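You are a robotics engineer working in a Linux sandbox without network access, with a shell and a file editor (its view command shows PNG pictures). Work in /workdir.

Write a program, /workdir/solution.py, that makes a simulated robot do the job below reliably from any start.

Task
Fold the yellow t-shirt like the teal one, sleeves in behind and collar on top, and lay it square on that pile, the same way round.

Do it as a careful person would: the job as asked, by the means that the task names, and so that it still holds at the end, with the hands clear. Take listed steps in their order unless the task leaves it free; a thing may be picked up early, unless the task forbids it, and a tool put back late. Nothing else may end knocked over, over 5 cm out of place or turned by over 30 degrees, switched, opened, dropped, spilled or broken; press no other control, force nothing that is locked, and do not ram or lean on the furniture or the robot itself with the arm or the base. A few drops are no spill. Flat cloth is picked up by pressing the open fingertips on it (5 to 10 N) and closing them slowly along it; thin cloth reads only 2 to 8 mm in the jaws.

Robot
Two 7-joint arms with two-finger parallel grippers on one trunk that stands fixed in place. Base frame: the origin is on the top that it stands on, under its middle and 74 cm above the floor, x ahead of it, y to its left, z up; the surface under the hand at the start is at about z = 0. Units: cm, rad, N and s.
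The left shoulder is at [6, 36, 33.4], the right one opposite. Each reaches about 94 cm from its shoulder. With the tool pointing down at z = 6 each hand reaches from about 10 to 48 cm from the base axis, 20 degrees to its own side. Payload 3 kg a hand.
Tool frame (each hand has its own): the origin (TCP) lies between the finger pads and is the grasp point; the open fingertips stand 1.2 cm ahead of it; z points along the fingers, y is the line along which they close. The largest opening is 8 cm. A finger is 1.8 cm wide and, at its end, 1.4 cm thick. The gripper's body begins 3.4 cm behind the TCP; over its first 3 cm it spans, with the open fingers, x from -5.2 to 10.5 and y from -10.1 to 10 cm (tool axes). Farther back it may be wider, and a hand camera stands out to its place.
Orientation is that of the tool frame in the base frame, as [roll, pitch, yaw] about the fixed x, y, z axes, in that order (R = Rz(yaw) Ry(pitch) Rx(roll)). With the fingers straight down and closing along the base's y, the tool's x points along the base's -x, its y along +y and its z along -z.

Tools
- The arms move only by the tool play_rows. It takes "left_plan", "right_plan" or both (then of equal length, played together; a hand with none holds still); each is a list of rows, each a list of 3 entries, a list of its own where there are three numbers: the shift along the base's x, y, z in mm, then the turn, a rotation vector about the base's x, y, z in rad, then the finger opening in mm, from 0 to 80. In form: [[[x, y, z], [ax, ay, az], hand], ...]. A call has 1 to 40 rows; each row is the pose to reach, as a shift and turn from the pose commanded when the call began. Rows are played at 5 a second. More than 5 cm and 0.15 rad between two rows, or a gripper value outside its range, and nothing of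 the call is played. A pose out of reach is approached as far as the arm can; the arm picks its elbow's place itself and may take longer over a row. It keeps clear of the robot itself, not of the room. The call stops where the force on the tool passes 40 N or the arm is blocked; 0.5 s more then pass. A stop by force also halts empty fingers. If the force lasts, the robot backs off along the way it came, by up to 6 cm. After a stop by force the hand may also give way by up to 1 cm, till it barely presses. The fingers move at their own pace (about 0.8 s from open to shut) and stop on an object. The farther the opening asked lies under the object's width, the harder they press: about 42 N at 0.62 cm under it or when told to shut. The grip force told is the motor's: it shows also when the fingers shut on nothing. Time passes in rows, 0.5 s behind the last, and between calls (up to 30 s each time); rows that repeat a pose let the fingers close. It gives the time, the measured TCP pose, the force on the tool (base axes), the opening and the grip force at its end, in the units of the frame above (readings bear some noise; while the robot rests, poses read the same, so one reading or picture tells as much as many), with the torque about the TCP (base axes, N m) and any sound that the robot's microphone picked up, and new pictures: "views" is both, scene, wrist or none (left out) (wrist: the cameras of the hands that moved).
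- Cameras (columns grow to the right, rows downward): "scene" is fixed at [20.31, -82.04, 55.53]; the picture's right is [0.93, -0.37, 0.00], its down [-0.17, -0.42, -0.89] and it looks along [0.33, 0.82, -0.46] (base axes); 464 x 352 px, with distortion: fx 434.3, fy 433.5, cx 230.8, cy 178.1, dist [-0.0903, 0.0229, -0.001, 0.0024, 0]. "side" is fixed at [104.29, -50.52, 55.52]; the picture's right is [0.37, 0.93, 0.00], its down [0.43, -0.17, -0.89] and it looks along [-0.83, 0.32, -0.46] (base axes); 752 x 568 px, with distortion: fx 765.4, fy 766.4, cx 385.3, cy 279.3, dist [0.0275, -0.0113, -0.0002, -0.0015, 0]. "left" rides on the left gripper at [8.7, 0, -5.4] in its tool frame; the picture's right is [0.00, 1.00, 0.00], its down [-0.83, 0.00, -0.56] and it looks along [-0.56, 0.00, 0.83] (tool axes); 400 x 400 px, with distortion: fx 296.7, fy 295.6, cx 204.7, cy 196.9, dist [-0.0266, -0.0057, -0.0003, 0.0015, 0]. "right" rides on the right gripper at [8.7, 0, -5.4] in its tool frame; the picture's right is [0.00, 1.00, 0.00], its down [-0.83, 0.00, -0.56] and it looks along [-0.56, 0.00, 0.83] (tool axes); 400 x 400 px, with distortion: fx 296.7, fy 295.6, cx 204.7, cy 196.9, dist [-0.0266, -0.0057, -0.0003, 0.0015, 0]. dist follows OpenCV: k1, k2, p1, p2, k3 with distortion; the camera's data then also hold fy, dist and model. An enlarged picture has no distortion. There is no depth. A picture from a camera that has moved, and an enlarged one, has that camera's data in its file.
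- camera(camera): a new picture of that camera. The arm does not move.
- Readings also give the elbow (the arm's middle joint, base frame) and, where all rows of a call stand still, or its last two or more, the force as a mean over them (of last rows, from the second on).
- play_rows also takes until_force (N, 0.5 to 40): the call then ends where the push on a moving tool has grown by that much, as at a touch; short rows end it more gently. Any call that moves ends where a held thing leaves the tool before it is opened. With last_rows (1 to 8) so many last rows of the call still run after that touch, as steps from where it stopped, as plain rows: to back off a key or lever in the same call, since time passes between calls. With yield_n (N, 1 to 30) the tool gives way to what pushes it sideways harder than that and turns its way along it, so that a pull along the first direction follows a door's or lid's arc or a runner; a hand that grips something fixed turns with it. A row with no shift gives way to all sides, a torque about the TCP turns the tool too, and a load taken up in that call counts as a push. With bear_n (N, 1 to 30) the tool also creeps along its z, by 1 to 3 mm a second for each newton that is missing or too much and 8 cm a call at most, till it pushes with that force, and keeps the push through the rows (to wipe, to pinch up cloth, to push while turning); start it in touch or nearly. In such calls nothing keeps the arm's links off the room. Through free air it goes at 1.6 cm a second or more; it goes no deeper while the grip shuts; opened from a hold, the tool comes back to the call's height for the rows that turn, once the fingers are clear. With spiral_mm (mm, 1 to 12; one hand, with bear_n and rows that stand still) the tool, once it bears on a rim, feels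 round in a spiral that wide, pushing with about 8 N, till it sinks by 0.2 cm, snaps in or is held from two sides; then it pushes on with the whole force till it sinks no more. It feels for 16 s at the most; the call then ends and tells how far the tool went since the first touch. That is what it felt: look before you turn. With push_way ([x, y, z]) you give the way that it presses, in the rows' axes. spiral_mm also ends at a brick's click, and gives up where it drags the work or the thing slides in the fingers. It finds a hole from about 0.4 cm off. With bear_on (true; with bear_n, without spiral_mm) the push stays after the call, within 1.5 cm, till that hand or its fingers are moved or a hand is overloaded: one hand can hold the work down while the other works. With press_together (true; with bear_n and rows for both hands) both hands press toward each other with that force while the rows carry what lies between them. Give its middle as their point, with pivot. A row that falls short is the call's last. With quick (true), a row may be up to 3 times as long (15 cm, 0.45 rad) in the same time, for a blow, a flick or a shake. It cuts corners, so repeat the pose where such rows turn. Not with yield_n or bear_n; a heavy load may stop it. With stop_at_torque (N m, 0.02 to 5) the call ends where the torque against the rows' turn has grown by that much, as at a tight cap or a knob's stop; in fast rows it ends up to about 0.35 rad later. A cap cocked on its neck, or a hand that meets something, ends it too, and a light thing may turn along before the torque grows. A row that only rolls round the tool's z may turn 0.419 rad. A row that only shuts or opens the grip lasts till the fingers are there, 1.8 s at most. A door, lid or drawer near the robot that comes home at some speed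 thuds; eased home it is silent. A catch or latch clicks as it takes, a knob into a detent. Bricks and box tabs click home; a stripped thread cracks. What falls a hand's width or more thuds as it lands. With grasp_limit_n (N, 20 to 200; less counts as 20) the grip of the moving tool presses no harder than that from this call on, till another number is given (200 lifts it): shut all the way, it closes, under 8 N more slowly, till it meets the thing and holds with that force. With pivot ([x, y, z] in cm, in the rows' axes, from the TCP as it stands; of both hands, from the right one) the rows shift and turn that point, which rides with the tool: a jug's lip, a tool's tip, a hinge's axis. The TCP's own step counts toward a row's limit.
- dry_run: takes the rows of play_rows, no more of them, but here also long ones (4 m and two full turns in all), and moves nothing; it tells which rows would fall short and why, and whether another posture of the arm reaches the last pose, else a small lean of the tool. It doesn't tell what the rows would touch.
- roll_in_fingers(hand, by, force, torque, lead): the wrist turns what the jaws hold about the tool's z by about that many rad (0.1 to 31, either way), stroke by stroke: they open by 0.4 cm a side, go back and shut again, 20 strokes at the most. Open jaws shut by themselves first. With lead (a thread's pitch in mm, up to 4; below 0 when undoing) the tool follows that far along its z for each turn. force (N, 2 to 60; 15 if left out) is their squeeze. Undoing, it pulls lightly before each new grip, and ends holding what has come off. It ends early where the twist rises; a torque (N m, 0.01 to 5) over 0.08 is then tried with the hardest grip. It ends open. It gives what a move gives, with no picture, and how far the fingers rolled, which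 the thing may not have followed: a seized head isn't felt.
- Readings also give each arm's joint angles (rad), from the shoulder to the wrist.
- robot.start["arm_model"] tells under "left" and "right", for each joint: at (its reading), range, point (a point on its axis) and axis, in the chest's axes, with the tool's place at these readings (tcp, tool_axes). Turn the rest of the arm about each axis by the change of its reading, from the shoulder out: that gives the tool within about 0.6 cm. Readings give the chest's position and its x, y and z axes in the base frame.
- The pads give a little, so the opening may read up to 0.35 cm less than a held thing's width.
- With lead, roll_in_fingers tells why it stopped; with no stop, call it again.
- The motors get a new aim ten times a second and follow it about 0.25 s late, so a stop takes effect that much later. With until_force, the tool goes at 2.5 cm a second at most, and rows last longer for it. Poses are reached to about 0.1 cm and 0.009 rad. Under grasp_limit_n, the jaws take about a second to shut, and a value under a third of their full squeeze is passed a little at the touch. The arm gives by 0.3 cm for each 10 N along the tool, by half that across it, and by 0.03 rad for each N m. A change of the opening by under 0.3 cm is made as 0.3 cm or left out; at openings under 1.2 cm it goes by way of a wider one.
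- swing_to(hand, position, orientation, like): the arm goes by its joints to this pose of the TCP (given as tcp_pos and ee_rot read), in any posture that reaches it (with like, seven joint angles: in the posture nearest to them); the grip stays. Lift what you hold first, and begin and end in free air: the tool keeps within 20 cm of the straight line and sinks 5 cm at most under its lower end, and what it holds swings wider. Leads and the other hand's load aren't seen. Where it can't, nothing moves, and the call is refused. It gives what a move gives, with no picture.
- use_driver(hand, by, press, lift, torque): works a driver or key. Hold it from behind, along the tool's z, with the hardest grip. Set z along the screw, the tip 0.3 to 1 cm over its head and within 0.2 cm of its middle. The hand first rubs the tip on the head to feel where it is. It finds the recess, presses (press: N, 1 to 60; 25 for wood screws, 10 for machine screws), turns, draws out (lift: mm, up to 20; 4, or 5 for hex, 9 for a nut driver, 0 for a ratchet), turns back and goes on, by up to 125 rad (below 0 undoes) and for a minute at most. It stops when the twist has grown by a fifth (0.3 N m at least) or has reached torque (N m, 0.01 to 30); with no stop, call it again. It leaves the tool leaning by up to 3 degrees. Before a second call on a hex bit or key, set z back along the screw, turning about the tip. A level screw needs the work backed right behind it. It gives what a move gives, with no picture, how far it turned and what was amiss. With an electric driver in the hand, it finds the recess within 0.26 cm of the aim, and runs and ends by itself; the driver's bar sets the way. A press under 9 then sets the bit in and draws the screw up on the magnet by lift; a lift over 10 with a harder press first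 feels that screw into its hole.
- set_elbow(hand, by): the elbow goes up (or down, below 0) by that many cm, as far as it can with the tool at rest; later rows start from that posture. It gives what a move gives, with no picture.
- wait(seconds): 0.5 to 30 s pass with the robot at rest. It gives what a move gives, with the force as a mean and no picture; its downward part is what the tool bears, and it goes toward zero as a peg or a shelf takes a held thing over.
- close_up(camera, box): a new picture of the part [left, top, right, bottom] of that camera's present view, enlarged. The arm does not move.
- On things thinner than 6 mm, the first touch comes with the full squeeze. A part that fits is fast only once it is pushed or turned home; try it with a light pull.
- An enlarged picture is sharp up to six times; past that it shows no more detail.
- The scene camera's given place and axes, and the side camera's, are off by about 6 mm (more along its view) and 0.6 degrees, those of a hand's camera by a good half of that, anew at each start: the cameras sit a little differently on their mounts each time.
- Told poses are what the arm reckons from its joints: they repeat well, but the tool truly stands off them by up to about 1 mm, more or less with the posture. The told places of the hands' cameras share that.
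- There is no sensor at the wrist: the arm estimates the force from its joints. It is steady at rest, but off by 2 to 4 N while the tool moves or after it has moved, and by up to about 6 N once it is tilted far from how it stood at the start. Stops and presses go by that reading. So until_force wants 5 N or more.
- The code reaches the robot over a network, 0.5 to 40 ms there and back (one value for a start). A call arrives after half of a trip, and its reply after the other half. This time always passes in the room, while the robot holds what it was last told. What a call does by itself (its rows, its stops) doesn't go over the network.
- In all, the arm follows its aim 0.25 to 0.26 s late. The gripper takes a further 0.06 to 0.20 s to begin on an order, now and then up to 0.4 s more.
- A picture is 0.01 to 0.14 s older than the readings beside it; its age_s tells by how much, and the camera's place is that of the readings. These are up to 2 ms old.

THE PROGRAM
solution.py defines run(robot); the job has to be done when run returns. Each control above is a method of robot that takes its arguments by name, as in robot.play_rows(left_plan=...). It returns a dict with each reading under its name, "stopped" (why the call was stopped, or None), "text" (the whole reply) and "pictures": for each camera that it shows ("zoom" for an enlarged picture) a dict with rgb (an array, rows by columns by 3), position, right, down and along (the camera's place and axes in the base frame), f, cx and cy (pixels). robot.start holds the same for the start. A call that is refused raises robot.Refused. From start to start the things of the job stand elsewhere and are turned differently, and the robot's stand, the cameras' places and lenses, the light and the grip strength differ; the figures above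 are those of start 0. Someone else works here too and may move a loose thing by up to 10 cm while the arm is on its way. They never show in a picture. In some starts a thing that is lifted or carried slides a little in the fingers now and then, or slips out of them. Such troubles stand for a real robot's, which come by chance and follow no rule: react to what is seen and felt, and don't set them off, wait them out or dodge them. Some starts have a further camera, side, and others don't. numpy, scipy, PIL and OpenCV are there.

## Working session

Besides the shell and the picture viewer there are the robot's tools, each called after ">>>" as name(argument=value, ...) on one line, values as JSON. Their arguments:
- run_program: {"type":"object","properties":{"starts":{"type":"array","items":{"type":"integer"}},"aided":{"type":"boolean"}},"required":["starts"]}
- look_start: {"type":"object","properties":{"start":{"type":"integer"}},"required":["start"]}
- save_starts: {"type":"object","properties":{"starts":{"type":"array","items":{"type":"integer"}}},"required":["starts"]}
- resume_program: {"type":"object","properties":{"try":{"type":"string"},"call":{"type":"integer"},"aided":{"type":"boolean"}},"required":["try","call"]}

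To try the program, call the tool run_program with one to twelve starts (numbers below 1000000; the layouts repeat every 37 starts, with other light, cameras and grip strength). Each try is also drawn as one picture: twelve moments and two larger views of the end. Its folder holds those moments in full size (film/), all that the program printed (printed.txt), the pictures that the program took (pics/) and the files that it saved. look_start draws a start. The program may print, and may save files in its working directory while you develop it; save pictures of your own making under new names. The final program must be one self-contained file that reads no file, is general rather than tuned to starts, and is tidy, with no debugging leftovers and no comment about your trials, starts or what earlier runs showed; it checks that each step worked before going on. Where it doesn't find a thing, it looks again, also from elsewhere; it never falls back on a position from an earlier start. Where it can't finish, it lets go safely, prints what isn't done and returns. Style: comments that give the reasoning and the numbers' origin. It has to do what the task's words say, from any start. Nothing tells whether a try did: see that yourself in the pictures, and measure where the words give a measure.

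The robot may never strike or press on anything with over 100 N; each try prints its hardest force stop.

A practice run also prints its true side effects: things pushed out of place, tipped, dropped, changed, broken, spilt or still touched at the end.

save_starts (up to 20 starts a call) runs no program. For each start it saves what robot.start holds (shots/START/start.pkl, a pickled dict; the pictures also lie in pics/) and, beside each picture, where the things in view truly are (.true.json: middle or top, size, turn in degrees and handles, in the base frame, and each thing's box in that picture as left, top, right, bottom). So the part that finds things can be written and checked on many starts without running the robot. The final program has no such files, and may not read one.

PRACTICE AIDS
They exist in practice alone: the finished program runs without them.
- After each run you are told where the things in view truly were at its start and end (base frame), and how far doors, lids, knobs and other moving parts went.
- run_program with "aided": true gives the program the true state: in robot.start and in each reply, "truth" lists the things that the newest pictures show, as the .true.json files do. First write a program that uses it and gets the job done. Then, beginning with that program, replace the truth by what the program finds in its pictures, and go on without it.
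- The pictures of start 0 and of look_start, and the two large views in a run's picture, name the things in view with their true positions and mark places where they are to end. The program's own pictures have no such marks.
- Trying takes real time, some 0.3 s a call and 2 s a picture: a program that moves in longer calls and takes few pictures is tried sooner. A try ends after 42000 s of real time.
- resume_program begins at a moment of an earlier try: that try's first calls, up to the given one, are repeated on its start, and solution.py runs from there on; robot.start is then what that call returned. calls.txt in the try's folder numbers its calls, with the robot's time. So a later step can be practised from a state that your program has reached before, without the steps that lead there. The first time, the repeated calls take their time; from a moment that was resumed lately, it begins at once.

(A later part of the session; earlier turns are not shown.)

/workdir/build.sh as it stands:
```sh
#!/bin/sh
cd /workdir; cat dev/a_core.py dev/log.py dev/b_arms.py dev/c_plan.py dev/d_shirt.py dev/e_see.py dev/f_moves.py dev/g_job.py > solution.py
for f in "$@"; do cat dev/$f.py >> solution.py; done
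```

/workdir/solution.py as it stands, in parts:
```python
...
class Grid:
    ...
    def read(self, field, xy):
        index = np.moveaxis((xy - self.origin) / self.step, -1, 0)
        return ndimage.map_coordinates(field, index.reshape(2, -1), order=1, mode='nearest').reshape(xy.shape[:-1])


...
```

```bash
cd /workdir; cat dev/g_job.py dev/x9.py
```

```text
class Job(Worker):
    def __init__(self, robot):
        super().__init__(robot)
        self.stage, self.centre, self.heading, self.berth = 'open', None, 0.0, None
        self.known_sites, self.let_go, self.lays = {}, [], []
        self.shakes = self.slides = 0

    def sites(self, kind, hand):
        if (kind, hand) not in self.known_sites:
            if kind == 'side':
                lays = side_lays(hand, self.room)
            elif kind in ('shoulders', 'hem'):
                lays = end_lays(hand, kind, {(h, site.frame.sign): site for h in HANDS for site in self.sites('side', h)[::-1]})
            else:
                lays = dict(cone=cone_lays, wide=wide_lays)[kind](hand)
            self.known_sites[kind, hand] = find_sites(self.room, lays, dict(cone=10, side=50).get(kind, 20))
            LOG('sites', kind, hand, [round(float(s.total), 1) for s in self.known_sites[kind, hand][:3]])
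        return self.known_sites[kind, hand]

    def survey(self):
        self.swing({h: camera_pose(np.array([33, 24 * SIDE[h], 72]), [40, 24 * SIDE[h]]) for h in HANDS})
        pics = [self.arms.picture(h) for h in HANDS]
        LOG.truth(LOG.last, 'SURVEY')
        pile = min((find_pile([pic], (35, 28 * SIDE[h])) for h, pic in zip(HANDS, pics)), key=lambda f: f[0])[1]
        self.room = Room(*find_table(pics), pile)
        LOG('room', self.room.edges, pile.origin, round(np.degrees(pile.angle)))
        shape = max((Shape(pics, (35, y), self.cloth_height) for y in (-20, 25)), key=lambda s: s.area)
        self.centre = shape.points.mean(0)
        return shape

    def cloth_height(self, xy):
        return self.room.height(xy) + dict(strip=1.0, packet=1.7, landed=1.5).get(self.stage, 0.5)

    def watch_pile(self, target):
        hand = pile_hand(self.room)
        self.swing({OTHER[hand]: PARKED[OTHER[hand]][0]})
        return self.watch(hand, target, 46)

    def see_shirt(self):
        for _ in range(2):
            shape = Shape((self.watch_pile if self.stage == 'landed' else self.look)(self.centre), self.centre, self.cloth_height)
            LOG.truth(LOG.last, 'LOOK ' + self.stage)
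            if shape.area < 100:
                return self.survey()
            before, self.centre = self.centre, shape.points.mean(0)
            if length(self.centre - before) < 15:
                break
        LOG('area', round(shape.area), 'print', shape.printed)
        return shape

    def inset(self, usual):
        return usual + 0.4 * min(self.empty_pinches, 3)

    def carry_plan(self, grips, tracks, cost, note, **options):
        tracks = carried(grips, tracks)
        cost += 0.3 * worry(self.room.off_robot(swept({h: track[1:5] for h, track in tracks.items()})).min())
        cost += 0.003 * length(tracks['left'][4] - tracks['left'][1])
        return Plan(self.room, facing(tracks), [h for h in HANDS if h not in self.holding], cost, note, **options)

    def lay_plans(self, options):
        options = [(grips, tracks, site, cost, note) for grips, tracks, site, cost, note in options
                   if direction(grips['left'] - grips['right'])[1] > -0.75 and min(self.room.footing(grips[h][:2]) for h in HANDS if h not in self.holding) > 0.7]
        options.sort(key=lambda o: o[2].total + o[3] + min(reach_cost(o[0]) / 2, 5))
        return [self.carry_plan(grips, {h: self.room.over_pile(site.frame(track)) for h, track in tracks.items()}, site.cost + cost, (site, note), twist_cost=0.4)
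                for grips, tracks, site, cost, note in options[:30]]

    def shake_out(self, shape, spot, heading, by_hem=False):
        plans = []
        for holder in self.holding or HANDS:
            sleeve_hand = OTHER[holder] if by_hem else holder
            later = min([site.total for site in self.sites('wide', sleeve_hand)] + [20])
            for site in self.sites('cone', holder)[:6]:
                high, low = site.frame(site.lay.tracks[holder][:2])
                middle = [middle_yaw(holder, xy) for xy in (spot, high)]
                h0, h1 = middle + wrap(np.array([heading, site.frame.angle + np.pi]) - middle)
                track = [(*spot, h0), (*(spot + 0.15 * (high - spot))[:2], max(24, spot[2]), h0), (*(spot + high)[:2] / 2, 50, (h0 + h1) / 2),
                         (*high[:2], 55, h1), (*low, h1)]
                plans.append(Plan(self.room, {holder: track}, {holder} - self.holding, site.cost + 0.5 * later, (site.frame, sleeve_hand),
                                  (0,) if self.holding else TWISTS[:5] + (np.pi,)))
        stops, (frame, sleeve_hand) = self.take(shape, plans, 28, 0.2)
        self.stage, self.centre, self.let_go = 'open', frame([0, 15]), []
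        self.shakes, self.lays = self.shakes + 1, []
        self.move(*stops)

        holder, = self.holding
        held = self.arms.now(holder)[:3]
        shape = Shape(self.watch(OTHER[holder], frame([0, 6]), 40), frame([0, 6]), self.cloth_height)
        LOG.truth(LOG.last, 'WATCH cone')
        points = shape.grid.xy[shape.depth > self.inset(1.0)]
        points = points[(length(points - frame([0, 4])) < 20) & (self.room.footing(points) > 1)]
        if not len(points):
            raise Setback('the trailing tip is out of reach')
        grips = {holder: held, OTHER[holder]: self.room.spot(points[length(points - held[:2]).argmax()])}
        stops, (site, _) = self.take(shape, self.lay_plans((grips, site.lay.tracks, site, 0, None) for site in self.sites('wide', sleeve_hand)))
        LOG('WIDE', site.frame.origin, round(np.degrees(site.frame.angle)), site.frame.sign, 'sleeve hand', sleeve_hand, 'laycost', site.lay.cost)
        self.centre = site.frame([0, -15])
        self.let_go = self.carry_and_lay(stops, feel=2.0)

    def shoulder_grip(self, shape, top, x):
        return self.room.spot(top([x, np.clip(shape.extent(top, 1, [x], 1)[0], -5.5, -1) - self.inset(1.3)]))

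    def side_options(self, grips, points, top, up, cost):
        for hand in HANDS:
            for site in self.sites('side', hand):
                flips = site.frame.sign != top.sign
                further = 1 if up != flips else 0 if flips else 2
                yield pair(hand, *grips), pair(hand, *side_tracks(site.lay.drag, points)), site, cost + 1.5 * further, not further

    def lay_on_side(self, shape, tops, corners):
        options, rough = [], False
        for flaw, collar, hem in find_flat_sides(shape, corners):
            grips = self.shoulder_grip(shape, collar, GRIP_LINE), self.room.spot(hem([GRIP_LINE, -43 + self.inset(1.3)]))
            LOG('  side', collar.sign, 'chord', length(grips[0] - grips[1]), 'inside', shape.inside(grips[0][:2]), 'up', face_up(shape, collar))
            if shape.inside(grips[0][:2]) > 0.8:
                points = SHOULDER, SHOULDER - [0, length(grips[0] - grips[1]) + STRETCH]
                options += self.side_options(grips, points, collar, face_up(shape, collar), 2 * flaw)
        if ROUGH and not options and not self.lays:
            for flaw, top in tops[:1]:
                near = [tip for tip in self.let_go if length(tip - top([16.3, -43])) < 15]
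                hem = shape.tip(near[0], top.axes[0] - top.axes[1], 7, self.room, self.inset(1.15)) if near else None
                if hem is not None and face_up(shape, top):
                    points, rough = (SHOULDER, (15, SHOULDER[1] - 37.3)), True
                    options += [o for o in self.side_options((self.shoulder_grip(shape, top, GRIP_LINE), self.room.spot(hem)), points, top, True, 0) if o[-1]]
        stops, (site, last) = self.take(shape, self.lay_plans(options))
        self.berth, self.centre, self.stage = site.frame, site.frame([-3, -20]), 'side' if last else 'open'
        self.lays.append('side')
        LOG('SIDE berth', site.frame([0, -21.5]), round(np.degrees(site.frame.angle)), site.frame.sign, 'drag', site.lay.drag, 'rough', rough, 'last', last)
        self.carry_and_lay(stops, feel=0.8 if rough else 0)

    def end_options(self, kind, grips, up):
        half = (length((grips[0] - grips[1])[:2]) + STRETCH) / 2
        for hand, flips in itertools.product(HANDS, (False, True)):
            for site in self.sites(kind, hand):
                yield pair(hand, *grips[::-1 if flips else 1]), pair(hand, *end_tracks(kind, half, site.lay.drag)), site, 1.5 * (up == flips), flips

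    def lay_by_end(self, shape, kind, options):
        stops, (site, flips) = self.take(shape, self.lay_plans(options if self.lays[-1:] != [kind] else []))
        self.centre = site.frame([0, -21])
        self.lays.append(kind)
        LOG('END LAY', kind, self.centre, round(np.degrees(site.frame.angle)), 'drag', site.lay.drag, 'flips', flips)
        self.carry_and_lay(stops)

    def lay_by_hem(self, shape, tops, corners):
        options = []
        for a, b in itertools.permutations(corners, 2):
            frame = Frame(b.apex, bearing(a.apex - b.apex) + np.pi / 2)
            if abs(length(a.apex - b.apex) - 32) < 3.5 and all(frame.axes[1] @ sum(c.edges) > 0.7 and abs(c.edges @ frame.axes[0]).max() > 0.95 for c in (a, b)):
                options += self.end_options('hem', [self.room.spot(c.apex + self.inset(1.3) * sum(c.edges)) for c in (a, b)], shape.printed > 15)
        self.lay_by_end(shape, 'hem', options)

    def lay_by_shoulders(self, shape, tops, corners):
        options = []
        for _, top in tops[:1]:
            top = Frame(top.origin, top.angle)
            xs = np.arange(SHOULDER_X, 7, -0.5)
            seam = np.interp(xs, *HALF_OUTLINE[:8].T)
            flat = [xs[(shape.inside(top(np.c_[way * (xs + 1), seam - 1.8])) > 0.3) & (shape.extent(top, 1, way * xs, 1) < seam + 2.5)] * way for way in (1, -1)]
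            LOG('  shoulders', [x[:1] for x in flat], 'up', face_up(shape, top))
            if all(len(x) for x in flat):
                options += self.end_options('shoulders', [self.shoulder_grip(shape, top, x[0]) for x in flat], face_up(shape, top))
        self.lay_by_end(shape, 'shoulders', options)

    def open_out(self, shape):
        tops = find_tops(shape)
        corners = [c for c in shape.corners() if c.flaw < 0.8 and shape.area > 550 and all(length(c.apex - top(CUFF)) > 11 for _, top in tops)]
        LOG('tops', [(round(f, 2), t.sign) for f, t in tops], 'corners', [(round(float(c.flaw), 2), c.apex.round(1).tolist()) for c in shape.corners()[:4]])
        for lay in (self.lay_on_side, self.lay_by_hem, self.lay_by_shoulders) if len(self.lays) < 7 else ():
            try:
                return lay(shape, tops, corners)
            except NoWay as why:
                LOG('NoWay', lay.__name__, why)
        lobes = shape.lobes()
        if not self.shakes:
            lobes = sorted((lobe for lobe in lobes[1:] if lobe[0] > 0.8 * lobes[1][0]), key=lambda lobe: length(lobe[1] - lobes[0][1])) + lobes
        grips = [(top(CUFF), bearing(top([0, -25]) - top(CUFF)), False) for flaw, top in tops if flaw < 0.37]
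        grips += [(c.apex + self.inset(1.3) * sum(c.edges), bearing(sum(c.edges)), True) for c in corners]
        grips += [(spot + self.inset(0) * unit(heading), heading, False) for _, spot, heading in lobes]
        for spot, heading, by_hem in [grip for grip in grips if self.room.footing(grip[0]) > 1.2][:4]:
            try:
                LOG('CONE', spot, 'by hem', by_hem)
                return self.shake_out(shape, self.room.spot(spot), heading, by_hem)
            except NoWay:
                if self.holding:
                    raise
        raise Setback('no part of the shirt is in reach')

    def fold(self, shape, tracks, opening, thickness, speed):
        stops, _ = self.take(shape, [Plan(self.room, facing(pair(hand, *tracks)), twist_cost=0.3) for hand in HANDS], opening, thickness)
        self.move(*at_speed(stops, speed))
        self.release(HANDS)

    def fold_far_side(self, shape):
        far = [top for flaw, top in find_tops(shape) if top.sign != self.berth.sign and flaw < 0.45]
        if not far or face_up(shape, far[0]):
            return False
        flaw, frame = fit(shape, FLAT_SIDE, far[0])
        near = -shape.extent(frame, 0, np.arange(-39, -5, 3), -1)
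        bottom = shape.extent(frame, 1, np.arange(-6, 14, 3), -1)
        cuff = shape.tip(far[0](CUFF), frame.axes[0] + 0.25 * frame.axes[1], 3.5, self.room, self.inset(0.9))
        hem = shape.tip(frame(HEM_CORNER), frame.axes[0] - frame.axes[1], 6, self.room, self.inset(1.0))
        worst = max(flaw / 0.5, abs(near - FOLD).max() / 2.0, abs(bottom + 43).max() / 2)
        LOG('half-laid flaw', flaw, 'worst', worst, 'near', near.round(1), 'bottom', bottom.round(1), 'far', shape.extent(frame, 0, np.arange(-39, -20, 3), 1).round(1))
        if cuff is None or hem is None or worst > 1 + 0.2 * (self.lays.count('side') - 1):
            return False
        tracks = []
        for spot, edge, end_z in ((cuff, near[-4:].mean(), 3.5), (hem, near[:4].mean(), 3.0)):
            (x, y), z = frame.local(spot), self.room.spot(spot)[2]
            fold = FOLD + 0.7 + 0.6 * (FOLD - edge)
            tracks.append(frame(arc((x, y), (2 * fold - x - 0.5 * (z - 1.5), y), z, end_z)))
        self.fold(shape, tracks, 28, 0, 14)
        self.stage, self.centre, self.heading = 'strip', frame([0, -21]), frame.angle
        return True

    def fold_in_half(self, shape):
        frame = squared(shape, self.heading)
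        frame = Frame(frame([0, shape.extent(frame, 1, [0], 1)[0] + 1.3]), frame.angle)
        flaw, collar = fit(shape, COLLAR, frame)
        edges = np.array([way * shape.extent(frame, 0, np.arange(-40, -5, 3), way) for way in (1, -1)])
        bottom = shape.extent(frame, 1, (1, -1) * (edges[:, 0] - 1.8), -1)
        LOG('strip collar', flaw, frame.local(collar.origin), wrap(collar.angle - frame.angle), 'edges', edges.round(1), 'bottom', bottom)
        if flaw > 0.4 or abs(frame.local(collar.origin)[0]) > 2 or abs(edges - FOLD).max() > 2.5 or abs(bottom + 43).max() > 4:
            return False
        tracks = []
        for way, edge, y in zip((1, -1), edges[:, 0], bottom + self.inset(1.1)):
            track = arc((way * (edge - self.inset(0.8)), y), (way * (edges[:, 0].mean() - 0.8), -48.6 - y), 1.5, 4.2)
            tracks.append(frame(track + np.outer([0, 1, 1, 1, 0.6], [way * SPREAD, 0, 0])))
        self.fold(shape, tracks, 36, 0.15, 16)
        self.stage, self.centre = 'packet', frame([0, -11])
        return True

    def measure_packet(self, shape):
        frame = squared(shape, self.heading)
        local = frame.local(shape.outline)
        size = np.ptp(local, axis=0)
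        frame = Frame(frame([0, local[:, 1].min() + size[1] / 2]), frame.angle)
        ys = np.linspace(2.5 - size[1] / 2, size[1] / 2 - 4.5, 7)
        LOG('packet size', size, 'right', shape.extent(frame, 0, ys, 1).round(1), 'left', shape.extent(frame, 0, ys, -1).round(1),
            'fold', shape.extent(frame, 1, np.arange(-7.5, 8, 2.5), -1).round(1), 'top', shape.extent(frame, 1, np.arange(-7.5, 8, 2.5), 1).round(1))
        return (frame, size) if abs(size - 2 * PILE_HALF[::-1]).max() < 4.5 else (None, size)

    def transfer(self, shape):
        frame, size = self.measure_packet(shape)
        if not frame:
            return False
        flaw, pile = find_pile(self.watch_pile(self.room.pile.origin), self.room.pile.origin)
        LOG.truth(LOG.last, 'WATCH pile')
        LOG('pile', flaw, pile and (pile.origin.round(1), round(np.degrees(pile.angle), 1)))
        pile = self.room.pile = pile if flaw < 0.5 else self.room.pile
        y = shape.extent(frame, 1, [-6.5, 6.5], -1).mean() + self.inset(1.3)
        xs = np.array([shape.extent(frame, 0, [y + 1], way)[0] - way * self.inset(1.0) for way in (1, -1)])
        grips = pair(corner_hand(self.room), *(self.room.spot(frame([x, y])) for x in xs))
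        plans = [self.carry_plan(grips, landing(self.room, (xs[0] - xs[1] + SPREAD) / 2, y, size[1] / 2 - y, short), 0.2 * short, short, twist_cost=0.5)
                 for short in (0, *range(9, 22, 2))]
        stops, short = self.take(shape, plans, 38, 0.5)
        LOG('TRANSFER', short)
        self.stage, self.centre, self.heading, self.slides = 'landed', pile([0, short]), pile.angle, 0
        self.carry_and_lay(stops, speeds=(17, 14, 10))
        return True

    def square_up(self, shape):
        frame, size = self.measure_packet(shape)
        if not frame:
            return False
        pile = self.room.pile
        off, turn = pile.local(frame.origin), wrap(frame.angle - pile.angle)
        LOG('LANDED off', off, 'turn', np.degrees(turn))
        if abs(off[0]) < 1.4 and off[1] < 1.4 or self.slides >= 2:
            self.stage = 'done'
            return True
        axis = int(off[1] > abs(off[0]))
        way = -np.sign(off[axis])
        grip = np.eye(2)[axis] * (shape.extent(frame, axis, [0], way)[0] - way * self.inset(1.3))
        start, end = self.room.spot(frame(grip)), pile(grip)
        yaw = pile.angle + axis * np.pi / 2 + turn * np.array([1, 1, 0.5, 0, 0])
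        track = np.c_[start[:2] + np.outer([0, 0.08, 0.5, 0.95, 1], end - start[:2]), [start[2], *PILE_TOP + np.array([DRAG_Z, DRAG_Z, DRAG_Z, 2.4])], yaw]
        hand = pile_hand(self.room)
        stops, _ = self.take(shape, [Plan(self.room, {hand: track}, [hand], twists=(0, np.pi), twist_cost=0,
                                          leans=[(t, 0) for t in (0, 0.25, -0.25, 0.5, -0.5)] + [(0, -0.3), (0, -0.5)])], 38, 0.5)
        LOG('SLIDE', axis, way)
        self.centre, self.slides = pile.origin, self.slides + 1
        self.move(*at_speed(stops, 8))
        self.release([hand], 38)
        return True

    def recover(self):
        self.holding = {h for h in self.holding if self.arms.width(h) > 0.08}
        high = [h for h in self.holding if self.arms.now(h)[2] > 12]
        keeper = max(high, key=lambda h: self.room.free(self.arms.now(h)[:2]), default=None)
        self.release([h for h in HANDS if h != keeper and self.arms.grip[h] < 50])
        if keeper:
            now = self.arms.now(keeper)
            self.shake_out(None, now[:3], now[3])

    def run(self):
        shape = self.survey()
        steps = dict(side=self.fold_far_side, strip=self.fold_in_half, packet=self.transfer, landed=self.square_up)
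        setbacks = 0
        while self.arms.reading['time_s'] < TIME[self.stage] and setbacks < 8:
            try:
                if shape is None:
                    self.recover()
                elif self.stage == 'open' or not steps[self.stage](shape):
                    self.stage = 'open'
                    if self.arms.reading['time_s'] > TIME['open']:
                        break
                    self.open_out(shape)
                if self.stage == 'done':
                    return
                shape = self.see_shirt()
            except Setback as why:
                LOG('SETBACK', why)
                setbacks, shape = setbacks + 1, None
        self.release(list(self.holding))


def run(robot):
    global ROUGH, STRETCH, SHOULDER_X, SPREAD, DRAG_Z, TIME
    k = STARTS.index(START) if START in STARTS else START
    ROUGH = k < 3
    STRETCH = 0.7
    SHOULDER_X = (12.5, 11, 9.5)[k % 3]
    SPREAD = (0.3, 0.8)[k % 2]
    DRAG_Z = (2.6, 3.4)[k // 2 % 2]
    TIME = dict(open=230, side=270, strip=300, packet=330, landed=380)
    LOG('variant', ROUGH, SHOULDER_X, SPREAD, DRAG_Z)
    try:
        Job(robot).run()
    except Exception:
        import traceback
        LOG('FAILED', traceback.format_exc()[-900:])


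STARTS = [3, 4, 12, 0, 9, 11, 21, 30, 15, 1, 5, 8]
```

```bash
cd /workdir; ./build.sh x9; python -c "import ast;ast.parse(open('solution.py').read())"; cp -r dev dev_x9
```

```text
(no output)
```

>>> run_program(starts=[3,4,12,0,9,11,21,30,15,1,5,8], aided=true)

```text
start 3: the program ran to its end; ended at 233 s after 92 calls; force stops 0; side effects: none; picture: runs/019_start3/film.png
truly, at the start (base frame, cm): yellow t-shirt middle [49.6, -27.9, 2.8], its own corners (two of the hem, then the upper outer ends) [[44.3, -31.7, 0.2], [52.9, -34.9, 0.2], [57.0, -34.2, 0.1], [40.4, -26.2, 0.1]], the middle of its top edge [57.4, -21.3, 0.2], 21% lying open; folded teal t-shirt middle [33.9, -52.0, 3.1], turned -48.0 degrees; folded white t-shirt middle [33.8, -52.1, 1.0], turned -51.0 degrees
truly, at the end (base frame, cm): yellow t-shirt middle [39.3, -23.4, 0.7], its own corners (two of the hem, then the upper outer ends) [[12.5, -12.4, 1.7], [41.6, -7.0, 0.2], [56.5, -37.5, 0.4], [44.9, -9.8, 1.9]], the middle of its top edge [53.0, -32.3, 0.2], 53% lying open

start 4: the program ran to its end; ended at 235 s after 98 calls; force stops 0; side effects: none; picture: runs/019_start4/film.png
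truly, at the start (base frame, cm): yellow t-shirt middle [37.7, -17.4, 2.8], its own corners (two of the hem, then the upper outer ends) [[32.4, -21.1, 0.2], [40.9, -24.4, 0.2], [44.9, -23.8, 0.1], [28.6, -15.6, 0.1]], the middle of its top edge [45.6, -11.0, 0.2], 21% lying open; folded teal t-shirt middle [26.1, -46.5, 3.1], turned -44.0 degrees; folded white t-shirt middle [25.8, -46.4, 1.0], turned -47.0 degrees
truly, at the end (base frame, cm): yellow t-shirt middle [40.1, -6.4, 0.9], its own corners (two of the hem, then the upper outer ends) [[47.6, -26.6, 0.2], [63.2, -16.1, 0.4], [33.0, -4.7, 2.0], [24.8, -3.3, 0.1]], the middle of its top edge [32.8, 13.5, 0.3], 71% lying open

start 12: the program ran to its end; ended at 240 s after 101 calls; force stops 1, the hardest at 40 N; side effects: none; picture: runs/019_start12/film.png
truly, at the start (base frame, cm): yellow t-shirt middle [49.7, -33.0, 2.8], its own corners (two of the hem, then the upper outer ends) [[43.6, -35.4, 0.2], [51.2, -40.6, 0.2], [55.2, -40.9, 0.1], [41.2, -29.1, 0.1]], the middle of its top edge [58.8, -28.6, 0.2], 20% lying open; folded teal t-shirt middle [28.5, -54.9, 3.1], turned -45.0 degrees; folded white t-shirt middle [28.2, -54.8, 1.0], turned -48.0 degrees
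truly, at the end (base frame, cm): yellow t-shirt middle [29.7, -9.4, 1.1], its own corners (two of the hem, then the upper outer ends) [[18.7, 5.0, 1.5], [12.2, -8.1, 0.6], [40.6, -19.3, 3.8], [34.9, -10.8, 0.1]], the middle of its top edge [41.6, -18.1, 1.8], 67% lying open

start 0: the program ran to its end; ended at 239 s after 99 calls; force stops 0; side effects: none; picture: runs/019_start0/film.png
truly, at the start (base frame, cm): yellow t-shirt middle [46.7, -24.5, 2.8], its own corners (two of the hem, then the upper outer ends) [[40.4, -26.3, 0.2], [47.5, -32.2, 0.2], [51.5, -32.9, 0.1], [38.7, -19.8, 0.1]], the middle of its top edge [56.3, -21.0, 0.2], 21% lying open; folded teal t-shirt middle [27.4, -47.6, 3.1], turned -47.0 degrees; folded white t-shirt middle [27.2, -47.6, 1.0], turned -50.0 degrees
truly, at the end (base frame, cm): yellow t-shirt middle [34.4, -26.9, 1.3], its own corners (two of the hem, then the upper outer ends) [[52.1, -26.4, 0.2], [47.1, -48.0, 0.2], [45.5, -20.6, 1.1], [24.7, -11.9, 0.5]], the middle of its top edge [26.0, -17.2, 1.6], 49% lying open

start 9: the program ran to its end; ended at 249 s after 111 calls; force stops 0; side effects: none; picture: runs/019_start9/film.png
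truly, at the start (base frame, cm): yellow t-shirt middle [45.4, -25.2, 2.8], its own corners (two of the hem, then the upper outer ends) [[41.4, -30.5, 0.2], [50.6, -30.9, 0.2], [54.2, -29.1, 0.1], [36.1, -26.4, 0.1]], the middle of its top edge [50.9, -16.7, 0.2], 20% lying open; folded teal t-shirt middle [32.4, -50.9, 3.1], turned -46.0 degrees; folded white t-shirt middle [32.2, -50.9, 1.0], turned -49.0 degrees
truly, at the end (base frame, cm): yellow t-shirt middle [32.3, -52.2, 5.0], its own corners (two of the hem, then the upper outer ends) [[33.8, -41.9, 3.3], [41.9, -54.2, 3.8], [33.4, -45.8, 4.9], [37.1, -52.0, 5.8]], the middle of its top edge [40.6, -47.4, 0.5], 27% lying open; folded teal t-shirt middle [27.9, -55.1, 3.1], turned -49.0 degrees; folded white t-shirt middle [30.1, -53.1, 1.0], turned -49.0 degrees

start 11: the program ran to its end; ended at 254 s after 113 calls; force stops 0; side effects: none; picture: runs/019_start11/film.png
truly, at the start (base frame, cm): yellow t-shirt middle [43.7, -23.0, 2.8], its own corners (two of the hem, then the upper outer ends) [[37.8, -25.9, 0.2], [45.8, -30.4, 0.2], [49.9, -30.4, 0.1], [34.9, -19.8, 0.1]], the middle of its top edge [52.4, -17.8, 0.2], 21% lying open; folded teal t-shirt middle [25.7, -44.3, 3.1], turned -46.0 degrees; folded white t-shirt middle [25.4, -44.3, 1.0], turned -48.0 degrees
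truly, at the end (base frame, cm): yellow t-shirt middle [27.1, -44.5, 4.0], its own corners (two of the hem, then the upper outer ends) [[27.6, -30.4, 1.6], [37.3, -42.5, 1.0], [27.7, -38.2, 1.1], [31.8, -45.0, 4.4]], the middle of its top edge [35.6, -38.9, 0.2], 27% lying open; folded teal t-shirt middle [19.4, -51.4, 3.1], turned -49.0 degrees; folded white t-shirt middle [21.4, -49.5, 1.0], turned -52.0 degrees

start 21: the program ran to its end; ended at 247 s after 95 calls; force stops 0; side effects: none; picture: runs/019_start21/film.png
truly, at the start (base frame, cm): yellow t-shirt middle [21.5, 14.1, 2.8], its own corners (two of the hem, then the upper outer ends) [[28.0, 13.6, 0.2], [23.4, 21.6, 0.2], [19.9, 23.6, 0.1], [27.4, 6.9, 0.1]], the middle of its top edge [11.3, 14.1, 0.2], 21% lying open; folded teal t-shirt middle [48.4, 26.8, 3.1], turned 94.0 degrees; folded white t-shirt middle [48.4, 26.2, 1.0], turned 92.0 degrees
truly, at the end (base frame, cm): yellow t-shirt middle [28.7, -6.3, 0.7], its own corners (two of the hem, then the upper outer ends) [[43.2, -13.5, 0.1], [49.9, -5.0, 0.2], [26.8, 15.9, 1.8], [17.0, -10.5, 0.1]], the middle of its top edge [10.2, -3.1, 0.2], 70% lying open

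start 30: the program ran to its end; ended at 328 s after 152 calls; force stops 0; side effects: none; picture: runs/019_start30/film.png
truly, at the start (base frame, cm): yellow t-shirt middle [39.8, -28.3, 2.8], its own corners (two of the hem, then the upper outer ends) [[35.6, -33.3, 0.2], [44.8, -34.3, 0.2], [48.5, -32.6, 0.1], [30.5, -29.0, 0.1]], the middle of its top edge [45.7, -20.0, 0.2], 21% lying open; folded teal t-shirt middle [24.3, -51.0, 3.1], turned -47.0 degrees; folded white t-shirt middle [24.1, -51.0, 1.0], turned -50.0 degrees
truly, at the end (base frame, cm): yellow t-shirt middle [22.6, -51.5, 5.4], its own corners (two of the hem, then the upper outer ends) [[24.1, -39.2, 4.8], [36.1, -50.1, 6.1], [21.4, -48.2, 5.5], [27.5, -50.5, 5.1]], the middle of its top edge [31.3, -44.5, 4.3], 27% lying open; folded teal t-shirt middle [23.5, -51.7, 3.1], turned -46.0 degrees; folded white t-shirt middle [24.0, -51.1, 1.0], turned -50.0 degrees

start 15: the program ran to its end; ended at 234 s after 99 calls; force stops 1, the hardest at 40 N; side effects: none; picture: runs/019_start15/film.png
truly, at the start (base frame, cm): yellow t-shirt middle [46.6, -35.2, 2.8], its own corners (two of the hem, then the upper outer ends) [[40.7, -38.2, 0.2], [48.8, -42.6, 0.2], [52.8, -42.6, 0.1], [37.8, -32.2, 0.1]], the middle of its top edge [55.3, -30.0, 0.2], 20% lying open; folded teal t-shirt middle [31.2, -57.4, 3.1], turned -37.0 degrees; folded white t-shirt middle [30.7, -56.8, 1.0], turned -40.0 degrees
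truly, at the end (base frame, cm): yellow t-shirt middle [31.4, -18.7, 0.7], its own corners (two of the hem, then the upper outer ends) [[47.9, -37.5, 0.2], [46.2, -18.3, 0.9], [14.0, -6.6, 0.5], [47.1, -9.2, 0.5]], the middle of its top edge [21.7, -6.0, 0.2], 61% lying open; leaflet middle [24.7, -8.0, -19.2], turned 45.0 degrees; leaflet middle [39.9, -23.2, -19.2], turned 45.0 degrees

start 1: the program ran to its end; ended at 233 s after 115 calls; force stops 7, the hardest at 40 N; side effects: child pile was pushed out of place; child pile is still touched; picture: runs/019_start1/film.png
truly, at the start (base frame, cm): yellow t-shirt middle [27.6, 32.4, 2.8], its own corners (two of the hem, then the upper outer ends) [[31.4, 27.1, 0.2], [34.7, 35.6, 0.2], [34.1, 39.6, 0.1], [25.8, 23.3, 0.1]], the middle of its top edge [21.2, 40.4, 0.2], 21% lying open; folded teal t-shirt middle [50.1, 17.4, 3.1], turned 53.0 degrees; folded white t-shirt middle [49.6, 16.8, 1.0], turned 50.0 degrees
truly, at the end (base frame, cm): yellow t-shirt middle [29.1, 34.9, 0.8], its own corners (two of the hem, then the upper outer ends) [[40.2, 37.7, 0.9], [26.1, 59.8, 0.2], [49.3, 43.3, 0.7], [17.2, 12.8, 1.0]], the middle of its top edge [36.9, 20.7, 0.8], 62% lying open; folded teal t-shirt middle [56.0, 25.5, 3.6], turned 112.0 degrees; folded white t-shirt middle [51.4, 13.3, 1.0], turned 49.0 degrees; leaflet middle [31.3, 41.0, -19.2], turned 135.0 degrees

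start 5: the program ran to its end; ended at 261 s after 103 calls; force stops 0; side effects: none; picture: runs/019_start5/film.png
truly, at the start (base frame, cm): yellow t-shirt middle [32.6, 47.5, 2.8], its own corners (two of the hem, then the upper outer ends) [[35.8, 41.8, 0.2], [39.9, 50.0, 0.2], [39.6, 54.1, 0.1], [30.0, 38.5, 0.1]], the middle of its top edge [26.9, 55.9, 0.2], 20% lying open; folded teal t-shirt middle [57.5, 30.2, 3.1], turned 50.0 degrees; folded white t-shirt middle [57.1, 29.8, 1.0], turned 47.0 degrees
truly, at the end (base frame, cm): yellow t-shirt middle [32.8, 12.0, 0.7], its own corners (two of the hem, then the upper outer ends) [[37.1, 34.8, 0.2], [39.6, 19.0, 2.3], [14.0, -6.3, 1.6], [54.5, 14.2, 1.2]], the middle of its top edge [35.7, -3.3, 0.2], 70% lying open

start 8: the program ran to its end; ended at 243 s after 122 calls; force stops 1, the hardest at 40 N; side effects: child tee is still touched; picture: runs/019_start8/film.png
truly, at the start (base frame, cm): yellow t-shirt middle [28.3, 37.1, 2.8], its own corners (two of the hem, then the upper outer ends) [[33.0, 32.5, 0.2], [34.7, 41.6, 0.2], [33.3, 45.4, 0.1], [28.2, 27.8, 0.1]], the middle of its top edge [20.5, 43.8, 0.2], 20% lying open; folded teal t-shirt middle [46.7, 14.3, 3.1], turned 51.0 degrees; folded white t-shirt middle [46.2, 13.8, 1.0], turned 48.0 degrees
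truly, at the end (base frame, cm): yellow t-shirt middle [27.2, 1.8, 0.8], its own corners (two of the hem, then the upper outer ends) [[5.2, 17.7, 0.2], [32.7, 27.1, 0.9], [49.3, -2.7, 0.8], [13.3, -11.5, 0.1]], the middle of its top edge [35.5, -16.0, 0.2], 88% lying open; folded teal t-shirt middle [46.8, 14.3, 3.1], turned 51.0 degrees; folded white t-shirt middle [46.2, 13.8, 1.0], turned 48.0 degrees
```

```bash
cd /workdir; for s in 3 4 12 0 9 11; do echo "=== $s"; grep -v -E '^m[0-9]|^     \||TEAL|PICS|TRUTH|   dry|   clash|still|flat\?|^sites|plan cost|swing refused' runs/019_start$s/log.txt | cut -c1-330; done
```

```text
=== 3
variant True 12.5 0.3 2.6
room [40.0, 40.0, 29.0, 78.0] [34.43, -51.93] 43
tops [] corners [(1.24, [44.4, -18.8]), (1.29, [59.3, -35.9]), (1.42, [36.8, -27.1]), (1.71, [60.2, -20.0])]
NoWay lay_on_side no place to take the cloth to
NoWay lay_by_hem no place to take the cloth to
NoWay lay_by_shoulders no place to take the cloth to
CONE [58.5, -33.0] by hem False
WIDE [30.64, -25.3] 240 -1 sleeve hand right laycost 0.0
stretch lacking -0.05
area 968 print 39.88
tops [(0.1, -1), (0.43, 1)] corners [(0.56, [35.9, 9.3]), (1.25, [49.9, -37.4]), (1.6, [9.3, -13.1])]
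SIDE berth [42.0, -6.0] 140 1 drag 4 rough True last True
stretch lacking 0.06
area 1135 print 0.0
half-laid flaw 0.59 worst 1.19 near [8.6, 9.5, 9.8, 10.1, 10.3, 10.4, 10.4, 10.5, 10.6, 10.7, 10.8, 10.4] bottom [-44.2, -43.7, -43.3, -43.2, -42.3, -42.7, -43.2] far [13.9, 14.5, 15.0, 15.6, 16.0, 16.2, 16.4]
tops [(0.17, -1)] corners [(0.38, [65.9, -12.4]), (0.66, [51.4, -27.4]), (1.0, [18.4, -17.1]), (1.0, [34.3, 16.5])]
  side 1.0 chord 36.48 inside -0.24 up False
NoWay lay_on_side no place to take the cloth to
NoWay lay_by_hem no place to take the cloth to
  shoulders [array([8.5]), array([-12.5])] up False
END LAY shoulders [45.29, -15.53] 310 drag 11 flips True
SETBACK the cloth slipped out of the fingers
WIDE [29.3, -23.99] 230 -1 sleeve hand right laycost 0.0
stretch lacking 0.16
area 811 print 0.0
tops [] corners [(0.58, [47.8, -40.4]), (0.72, [56.7, -31.6]), (0.73, [11.1, -9.1]), (1.2, [40.2, -1.2])]
NoWay lay_on_side no place to take the cloth to
NoWay lay_by_hem no place to take the cloth to
NoWay lay_by_shoulders no place to take the cloth to
CONE [47.79, -38.62] by hem True
WIDE [31.56, -28.14] 230 1 sleeve hand left laycost 0.0
stretch lacking 0.01
area 773 print 0.0
=== 4
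variant True 11 0.8 2.6
room [40.0, 39.0, 30.0, 68.0] [25.7, -47.04] 47
tops [] corners [(1.08, [31.4, -8.9]), (1.16, [47.4, -10.3]), (1.31, [24.6, -16.7]), (1.38, [46.3, -26.3])]
NoWay lay_on_side no place to take the cloth to
NoWay lay_by_hem no place to take the cloth to
NoWay lay_by_shoulders no place to take the cloth to
CONE [45.5, -23.0] by hem False
WIDE [29.3, -25.99] 230 -1 sleeve hand right laycost 0.0
stretch lacking -0.05
area 985 print 33.94
tops [(0.1, -1), (0.46, 1)] corners [(0.67, [40.7, 5.7]), (0.71, [10.4, -12.2]), (1.92, [47.5, -42.7])]
SIDE berth [42.0, -6.0] 140 1 drag 4 rough True last True
stretch lacking 0.12
area 1064 print 0.0
half-laid flaw 0.49 worst 1.07 near [7.0, 7.2, 7.7, 7.9, 8.1, 8.3, 8.6, 8.9, 9.2, 9.2, 9.3, 9.2] bottom [-42.9, -43.3, -43.2, -42.4, -42.8, -42.8, -43.4] far [15.0, 15.3, 15.7, 15.9, 16.1, 16.2, 16.2]
tops [(0.13, -1)] corners [(0.37, [53.7, -27.6]), (0.72, [33.9, 16.1]), (0.97, [20.6, -17.2]), (1.12, [66.7, -11.1])]
  side -1.0 chord 37.31 inside 1.24 up False
SIDE berth [42.0, -6.0] 140 1 drag 4 rough False last False
area 1105 print 26.06
tops [(0.33, -1)] corners [(0.19, [66.4, -11.2]), (0.23, [42.4, -30.4]), (0.59, [21.3, -16.6]), (0.91, [33.9, 15.7])]
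NoWay lay_on_side no place to take the cloth to
END LAY hem [40.27, -17.0] 150 drag 11 flips False
area 1090 print 24.56
tops [] corners [(0.35, [67.6, -14.6]), (0.38, [51.1, -41.6]), (1.13, [27.9, -0.5]), (1.54, [22.7, -22.9])]
  side 1.0 chord 38.88 inside 1.13 up True
SIDE berth [32.0, -14.0] 140 -1 drag 14 rough False last True
area 1169 print 0.0
half-laid flaw 0.34 worst 3.63 near [16.4, 15.4, 14.0, 12.7, 11.2, 9.9, 8.8, 8.5, 9.0, 10.1, 9.4, 7.0] bottom [-42.2, -42.4, -42.7, -42.8, -42.9, -43.2, -43.4] far [16.1, 16.2, 16.2, 16.3, 16.4, 16.4, 16.3]
tops [(0.33, 1)] corners [(0.43, [58.4, -10.3]), (0.56, [42.0, -38.9]), (0.73, [32.2, 12.3]), (1.3, [11.4, -10.5])]
  side -1.0 chord 39.54 inside 1.34 up False
SIDE berth [42.0, -6.0] 140 1 drag 4 rough False last False
area 1052 print 8.31
=== 12
variant True 9.5 0.3 3.4
room [34.0, 20.0, 35.0, 83.0] [28.72, -54.78] 46
tops [] corners [(1.21, [61.4, -27.4]), (1.26, [56.6, -43.4]), (1.27, [45.5, -22.9]), (1.42, [37.7, -29.1])]
NoWay lay_on_side no place to take the cloth to
NoWay lay_by_hem no place to take the cloth to
NoWay lay_by_shoulders no place to take the cloth to
CONE [55.75, -41.0] by hem False
WIDE [31.3, -29.99] 230 -1 sleeve hand right laycost 0.0
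stretch lacking 0.08
area 988 print 0.0
tops [] corners [(0.27, [37.3, 2.8]), (0.3, [61.3, -18.0]), (1.99, [13.4, -14.7])]
NoWay lay_on_side no place to take the cloth to
END LAY hem [31.53, -13.29] 320 drag 3 flips True
area 1371 print 42.19
tops [(0.39, 1), (0.51, -1)] corners [(0.4, [4.2, -11.5]), (0.46, [23.2, 13.7]), (0.85, [50.5, -0.2]), (1.25, [24.7, -36.9])]
  side 1.0 chord 37.77 inside 1.09 up True
  side -1.0 chord 36.65 inside 1.02 up True
SIDE berth [40.0, -10.0] 130 1 drag 4 rough False last True
area 1095 print 0.0
half-laid flaw 0.57 worst 1.14 near [10.0, 10.1, 10.1, 10.1, 10.1, 9.9, 9.8, 9.9, 10.0, 10.0, 10.3, 10.5] bottom [-43.8, -43.1, -42.6, -42.4, -42.3, -42.0, -42.2] far [14.6, 14.7, 14.7, 14.9, 15.5, 15.7, 15.8]
tops [(0.26, -1)] corners [(0.3, [43.1, -32.9]), (0.47, [62.5, -18.6]), (0.99, [35.7, 13.8]), (1.08, [14.6, -16.8])]
  side -1.0 chord 36.08 inside 1.16 up False
  side 1.0 chord 34.64 inside -0.38 up False
SIDE berth [40.0, -10.0] 130 1 drag 4 rough False last False
area 1067 print 12.75
tops [(0.23, -1)] corners [(0.26, [63.0, -19.5]), (0.5, [45.0, -34.2]), (0.75, [17.3, -17.8]), (0.8, [35.9, 13.4])]
  side -1.0 chord 36.57 inside 1.18 up True
SIDE berth [40.0, -10.0] 130 1 drag 4 rough False last True
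area 1077 print 0.0
tops [(0.49, -1)] corners [(0.3, [62.5, -17.7]), (0.3, [35.0, -31.9]), (0.81, [35.7, 13.4]), (0.83, [17.9, -17.3])]
NoWay lay_on_side no place to take the cloth to
END LAY hem [31.73, -11.0] 330 drag 7 flips True
area 984 print 45.12
=== 0
variant False 12.5 0.8 3.4
room [40.0, 39.0, 30.0, 77.0] [26.99, -47.63] 44
tops [] corners [(1.19, [44.1, -14.0]), (1.24, [51.6, -35.1]), (1.41, [58.8, -20.6]), (1.45, [34.8, -19.3])]
NoWay lay_on_side no place to take the cloth to
NoWay lay_by_hem no place to take the cloth to
NoWay lay_by_shoulders no place to take the cloth to
CONE [51.25, -33.0] by hem False
WIDE [29.3, -25.99] 230 -1 sleeve hand right laycost 0.0
stretch lacking 0.13
area 982 print 20.44
tops [(0.1, -1)] corners [(0.65, [40.6, 6.1]), (1.22, [8.7, -11.1]), (1.81, [46.6, -41.8])]
NoWay lay_on_side no place to take the cloth to
NoWay lay_by_hem no place to take the cloth to
  shoulders [array([10.]), array([-12.5])] up True
END LAY shoulders [45.29, -15.53] 310 drag 11 flips False
area 1341 print 39.88
tops [] corners [(0.25, [44.6, 11.7]), (0.3, [20.2, -7.3]), (1.3, [34.8, -33.6]), (1.56, [69.3, -14.9])]
  side -1.0 chord 37.06 inside 1.17 up True
  side 1.0 chord 38.05 inside 1.14 up True
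SIDE berth [30.0, -8.0] 220 1 drag 4 rough False last True
area 1160 print 0.0
half-laid flaw 0.68 worst 1.37 near [10.6, 10.4, 10.3, 10.2, 9.7, 9.6, 9.3, 9.3, 9.3, 9.0, 9.0, 8.5] bottom [-43.8, -43.4, -43.1, -42.9, -42.6, -42.4, -41.9] far [19.9, 20.1, 18.9, 18.0, 17.2, 15.6, 14.8]
tops [(0.36, -1)] corners [(0.35, [53.0, -13.3]), (0.48, [38.3, 15.3]), (0.67, [35.3, -32.6]), (0.81, [6.2, -13.3])]
NoWay lay_on_side no place to take the cloth to
END LAY hem [31.88, -8.68] 340 drag 11 flips True
area 1150 print 44.0
tops [] corners [(0.3, [4.3, -15.7]), (0.33, [14.8, 14.7]), (0.62, [42.9, -23.3]), (1.12, [49.2, -3.9])]
NoWay lay_on_side no place to take the cloth to
NoWay lay_by_hem no place to take the cloth to
NoWay lay_by_shoulders no place to take the cloth to
CONE [5.96, -14.89] by hem True
WIDE [32.01, -34.7] 220 1 sleeve hand left laycost 0.0
stretch lacking -0.01
area 708 print 0.0
=== 9
variant False 11 0.3 2.6
room [39.0, 42.0, 29.0, 77.0] [32.05, -51.28] 45
tops [] corners [(1.05, [37.1, -18.9]), (1.28, [32.6, -28.9]), (1.43, [52.4, -14.9]), (1.44, [55.8, -30.1])]
NoWay lay_on_side no place to take the cloth to
NoWay lay_by_hem no place to take the cloth to
NoWay lay_by_shoulders no place to take the cloth to
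CONE [54.0, -29.75] by hem False
WIDE [29.3, -23.99] 230 -1 sleeve hand right laycost 0.0
stretch lacking 0.08
area 1029 print 0.0
tops [] corners [(0.32, [36.0, 9.7]), (0.35, [60.7, -11.0]), (2.15, [11.1, -8.5])]
NoWay lay_on_side no place to take the cloth to
END LAY hem [31.88, -8.68] 340 drag 11 flips True
area 1424 print 39.0
tops [(0.28, -1), (0.5, 1)] corners [(0.26, [4.6, -15.6]), (0.27, [15.4, 14.4]), (0.74, [30.9, -32.6]), (0.97, [49.4, 10.5])]
  side 1.0 chord 37.59 inside 1.18 up True
  side -1.0 chord 37.52 inside 1.27 up True
SIDE berth [28.0, -10.0] 230 1 drag 9 rough False last True
area 1177 print 0.0
half-laid flaw 0.37 worst 0.74 near [9.2, 9.1, 9.1, 9.2, 9.2, 9.2, 9.1, 9.0, 8.9, 9.0, 9.1, 9.0] bottom [-43.7, -43.7, -43.6, -43.7, -43.5, -43.6, -43.6] far [16.5, 16.6, 16.5, 16.6, 16.6, 16.8, 16.8]
area 774 print 0.0
strip collar 0.14 [-0.68, 0.01] -0.01 edges [[9.1, 9.1, 9.0, 9.0, 9.1, 9.3, 9.2, 9.0, 8.9, 8.9, 9.2, 9.0], [9.2, 9.2, 9.1, 9.2, 9.2, 9.1, 9.1, 9.1, 9.0, 9.2, 9.1, 8.9]] bottom [-43.13, -43.17]
area 387 print 0.0
packet size [19.28, 21.37] right [9.7, 9.4, 9.4, 9.4, 9.5, 9.3, 9.2] left [-9.6, -9.4, -9.5, -9.3, -9.4, -9.4, -9.5] fold [-10.7, -10.6, -10.4, -10.5, -10.3, -10.2, -9.9] top [10.2, 10.1, 9.4, 9.7, 10.5, 10.5, 9.7]
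pile 0.11 (array([ 32.7, -51.3]), np.float64(44.8))
TRANSFER 9
area 396 print 35.56
packet size [20.64, 21.27] right [9.2, 9.4, 10.0, 10.1, 10.1, 10.0, 9.7] left [-10.1, -9.3, -9.5, -9.6, -10.1, -10.5, -9.8] fold [-10.4, -10.5, -10.7, -10.5, -10.4, -10.4, -10.3] top [9.1, 9.9, 9.7, 9.3, 9.4, 10.7, 10.0]
LANDED off [0.78, 8.56] turn -2.83
SLIDE 1 -1.0
area 379 print 31.0
packet size [20.58, 22.75] right [10.2, 9.4, 9.3, 9.7, 10.2, 10.0, 9.9] left [-9.5, -9.2, -9.7, -10.3, -10.2, -9.9, -9.5] fold [-11.2, -10.3, -9.8, -9.3, -8.9, -10.4, -10.4] top [8.7, 9.1, 8.5, 8.4, 8.5, 10.0, 11.1]
LANDED off [0.31, -1.43] turn -11.87
=== 11
variant False 9.5 0.8 2.6
room [40.0, 21.0, 28.0, 68.0] [25.77, -44.47] 45
tops [] corners [(1.09, [39.5, -13.3]), (1.23, [30.9, -20.7]), (1.3, [51.2, -32.1]), (1.62, [54.9, -17.0])]
NoWay lay_on_side no place to take the cloth to
NoWay lay_by_hem no place to take the cloth to
NoWay lay_by_shoulders no place to take the cloth to
CONE [50.0, -30.5] by hem False
WIDE [30.64, -25.3] 240 -1 sleeve hand right laycost 0.0
stretch lacking 0.06
area 1058 print 0.0
tops [] corners [(0.3, [33.1, 8.9]), (0.31, [60.5, -7.8]), (1.41, [10.3, -13.4]), (2.62, [50.4, -35.9])]
NoWay lay_on_side no place to take the cloth to
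END LAY hem [31.88, -8.68] 340 drag 11 flips True
area 1447 print 36.69
tops [(0.19, -1), (0.34, 1)] corners [(0.29, [14.8, 14.1]), (0.32, [4.7, -16.5]), (1.28, [48.1, 11.9]), (1.5, [32.0, -33.6])]
  side -1.0 chord 37.69 inside 1.17 up True
  side 1.0 chord 37.66 inside 1.18 up True
SIDE berth [28.0, -6.0] 220 1 drag 9 rough False last True
area 1173 print 0.0
half-laid flaw 0.38 worst 0.75 near [9.1, 9.0, 9.0, 9.0, 9.0, 8.9, 8.9, 8.7, 8.5, 8.5, 8.6, 8.4] bottom [-43.7, -43.8, -43.7, -43.9, -43.7, -43.7, -43.6] far [16.7, 16.8, 16.7, 16.7, 16.8, 16.8, 16.8]
area 757 print 0.0
strip collar 0.13 [-0.27, -0.14] -0.02 edges [[9.0, 9.1, 9.1, 9.0, 9.0, 8.9, 8.9, 8.8, 8.7, 8.7, 8.8, 8.6], [9.2, 9.1, 9.2, 9.0, 9.0, 8.7, 8.7, 8.6, 8.8, 8.8, 8.7, 8.7]] bottom [-43.56, -43.33]
area 379 print 0.0
packet size [18.6, 21.38] right [9.4, 9.2, 9.2, 9.2, 9.1, 9.1, 9.2] left [-9.2, -9.1, -9.2, -9.3, -9.2, -9.1, -9.2] fold [-10.7, -10.7, -10.6, -10.5, -10.5, -10.4, -10.3] top [10.2, 10.1, 9.7, 9.6, 9.5, 10.5, 10.6]
pile 0.13 (array([ 25.7, -44.6]), np.float64(45.6))
TRANSFER 13
area 399 print 33.12
packet size [21.82, 21.07] right [9.1, 9.3, 9.7, 10.4, 10.9, 10.9, 10.5] left [-9.3, -9.1, -9.7, -10.3, -10.7, -10.9, -10.9] fold [-9.3, -9.6, -10.0, -10.3, -10.4, -10.5, -10.3] top [9.1, 9.8, 10.6, 9.7, 9.6, 10.2, 10.6]
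LANDED off [-0.5, 12.31] turn -1.63
SLIDE 1 -1.0
area 365 print 29.5
packet size [21.17, 20.75] right [8.5, 8.5, 9.4, 10.1, 9.7, 9.4, 10.1] left [-8.8, -9.2, -9.1, -9.5, -9.6, -10.3, -11.0] fold [-9.0, -9.5, -10.0, -10.4, -10.2, -9.8, -9.6] top [9.8, 9.5, 10.4, 9.3, 9.3, 10.4, 7.6]
LANDED off [0.66, 1.5] turn -4.95
SLIDE 1 -1.0
area 362 print 31.38
packet size [21.23, 20.51] right [8.6, 8.3, 9.4, 10.1, 9.7, 9.2, 10.1] left [-8.7, -9.3, -9.3, -9.6, -9.6, -10.2, -10.9] fold [-9.8, -10.0, -10.1, -10.1, -10.2, -10.0, -9.8] top [8.6, 8.7, 9.2, 8.8, 9.2, 10.1, 9.2]
LANDED off [0.83, 0.83] turn -5.38
```

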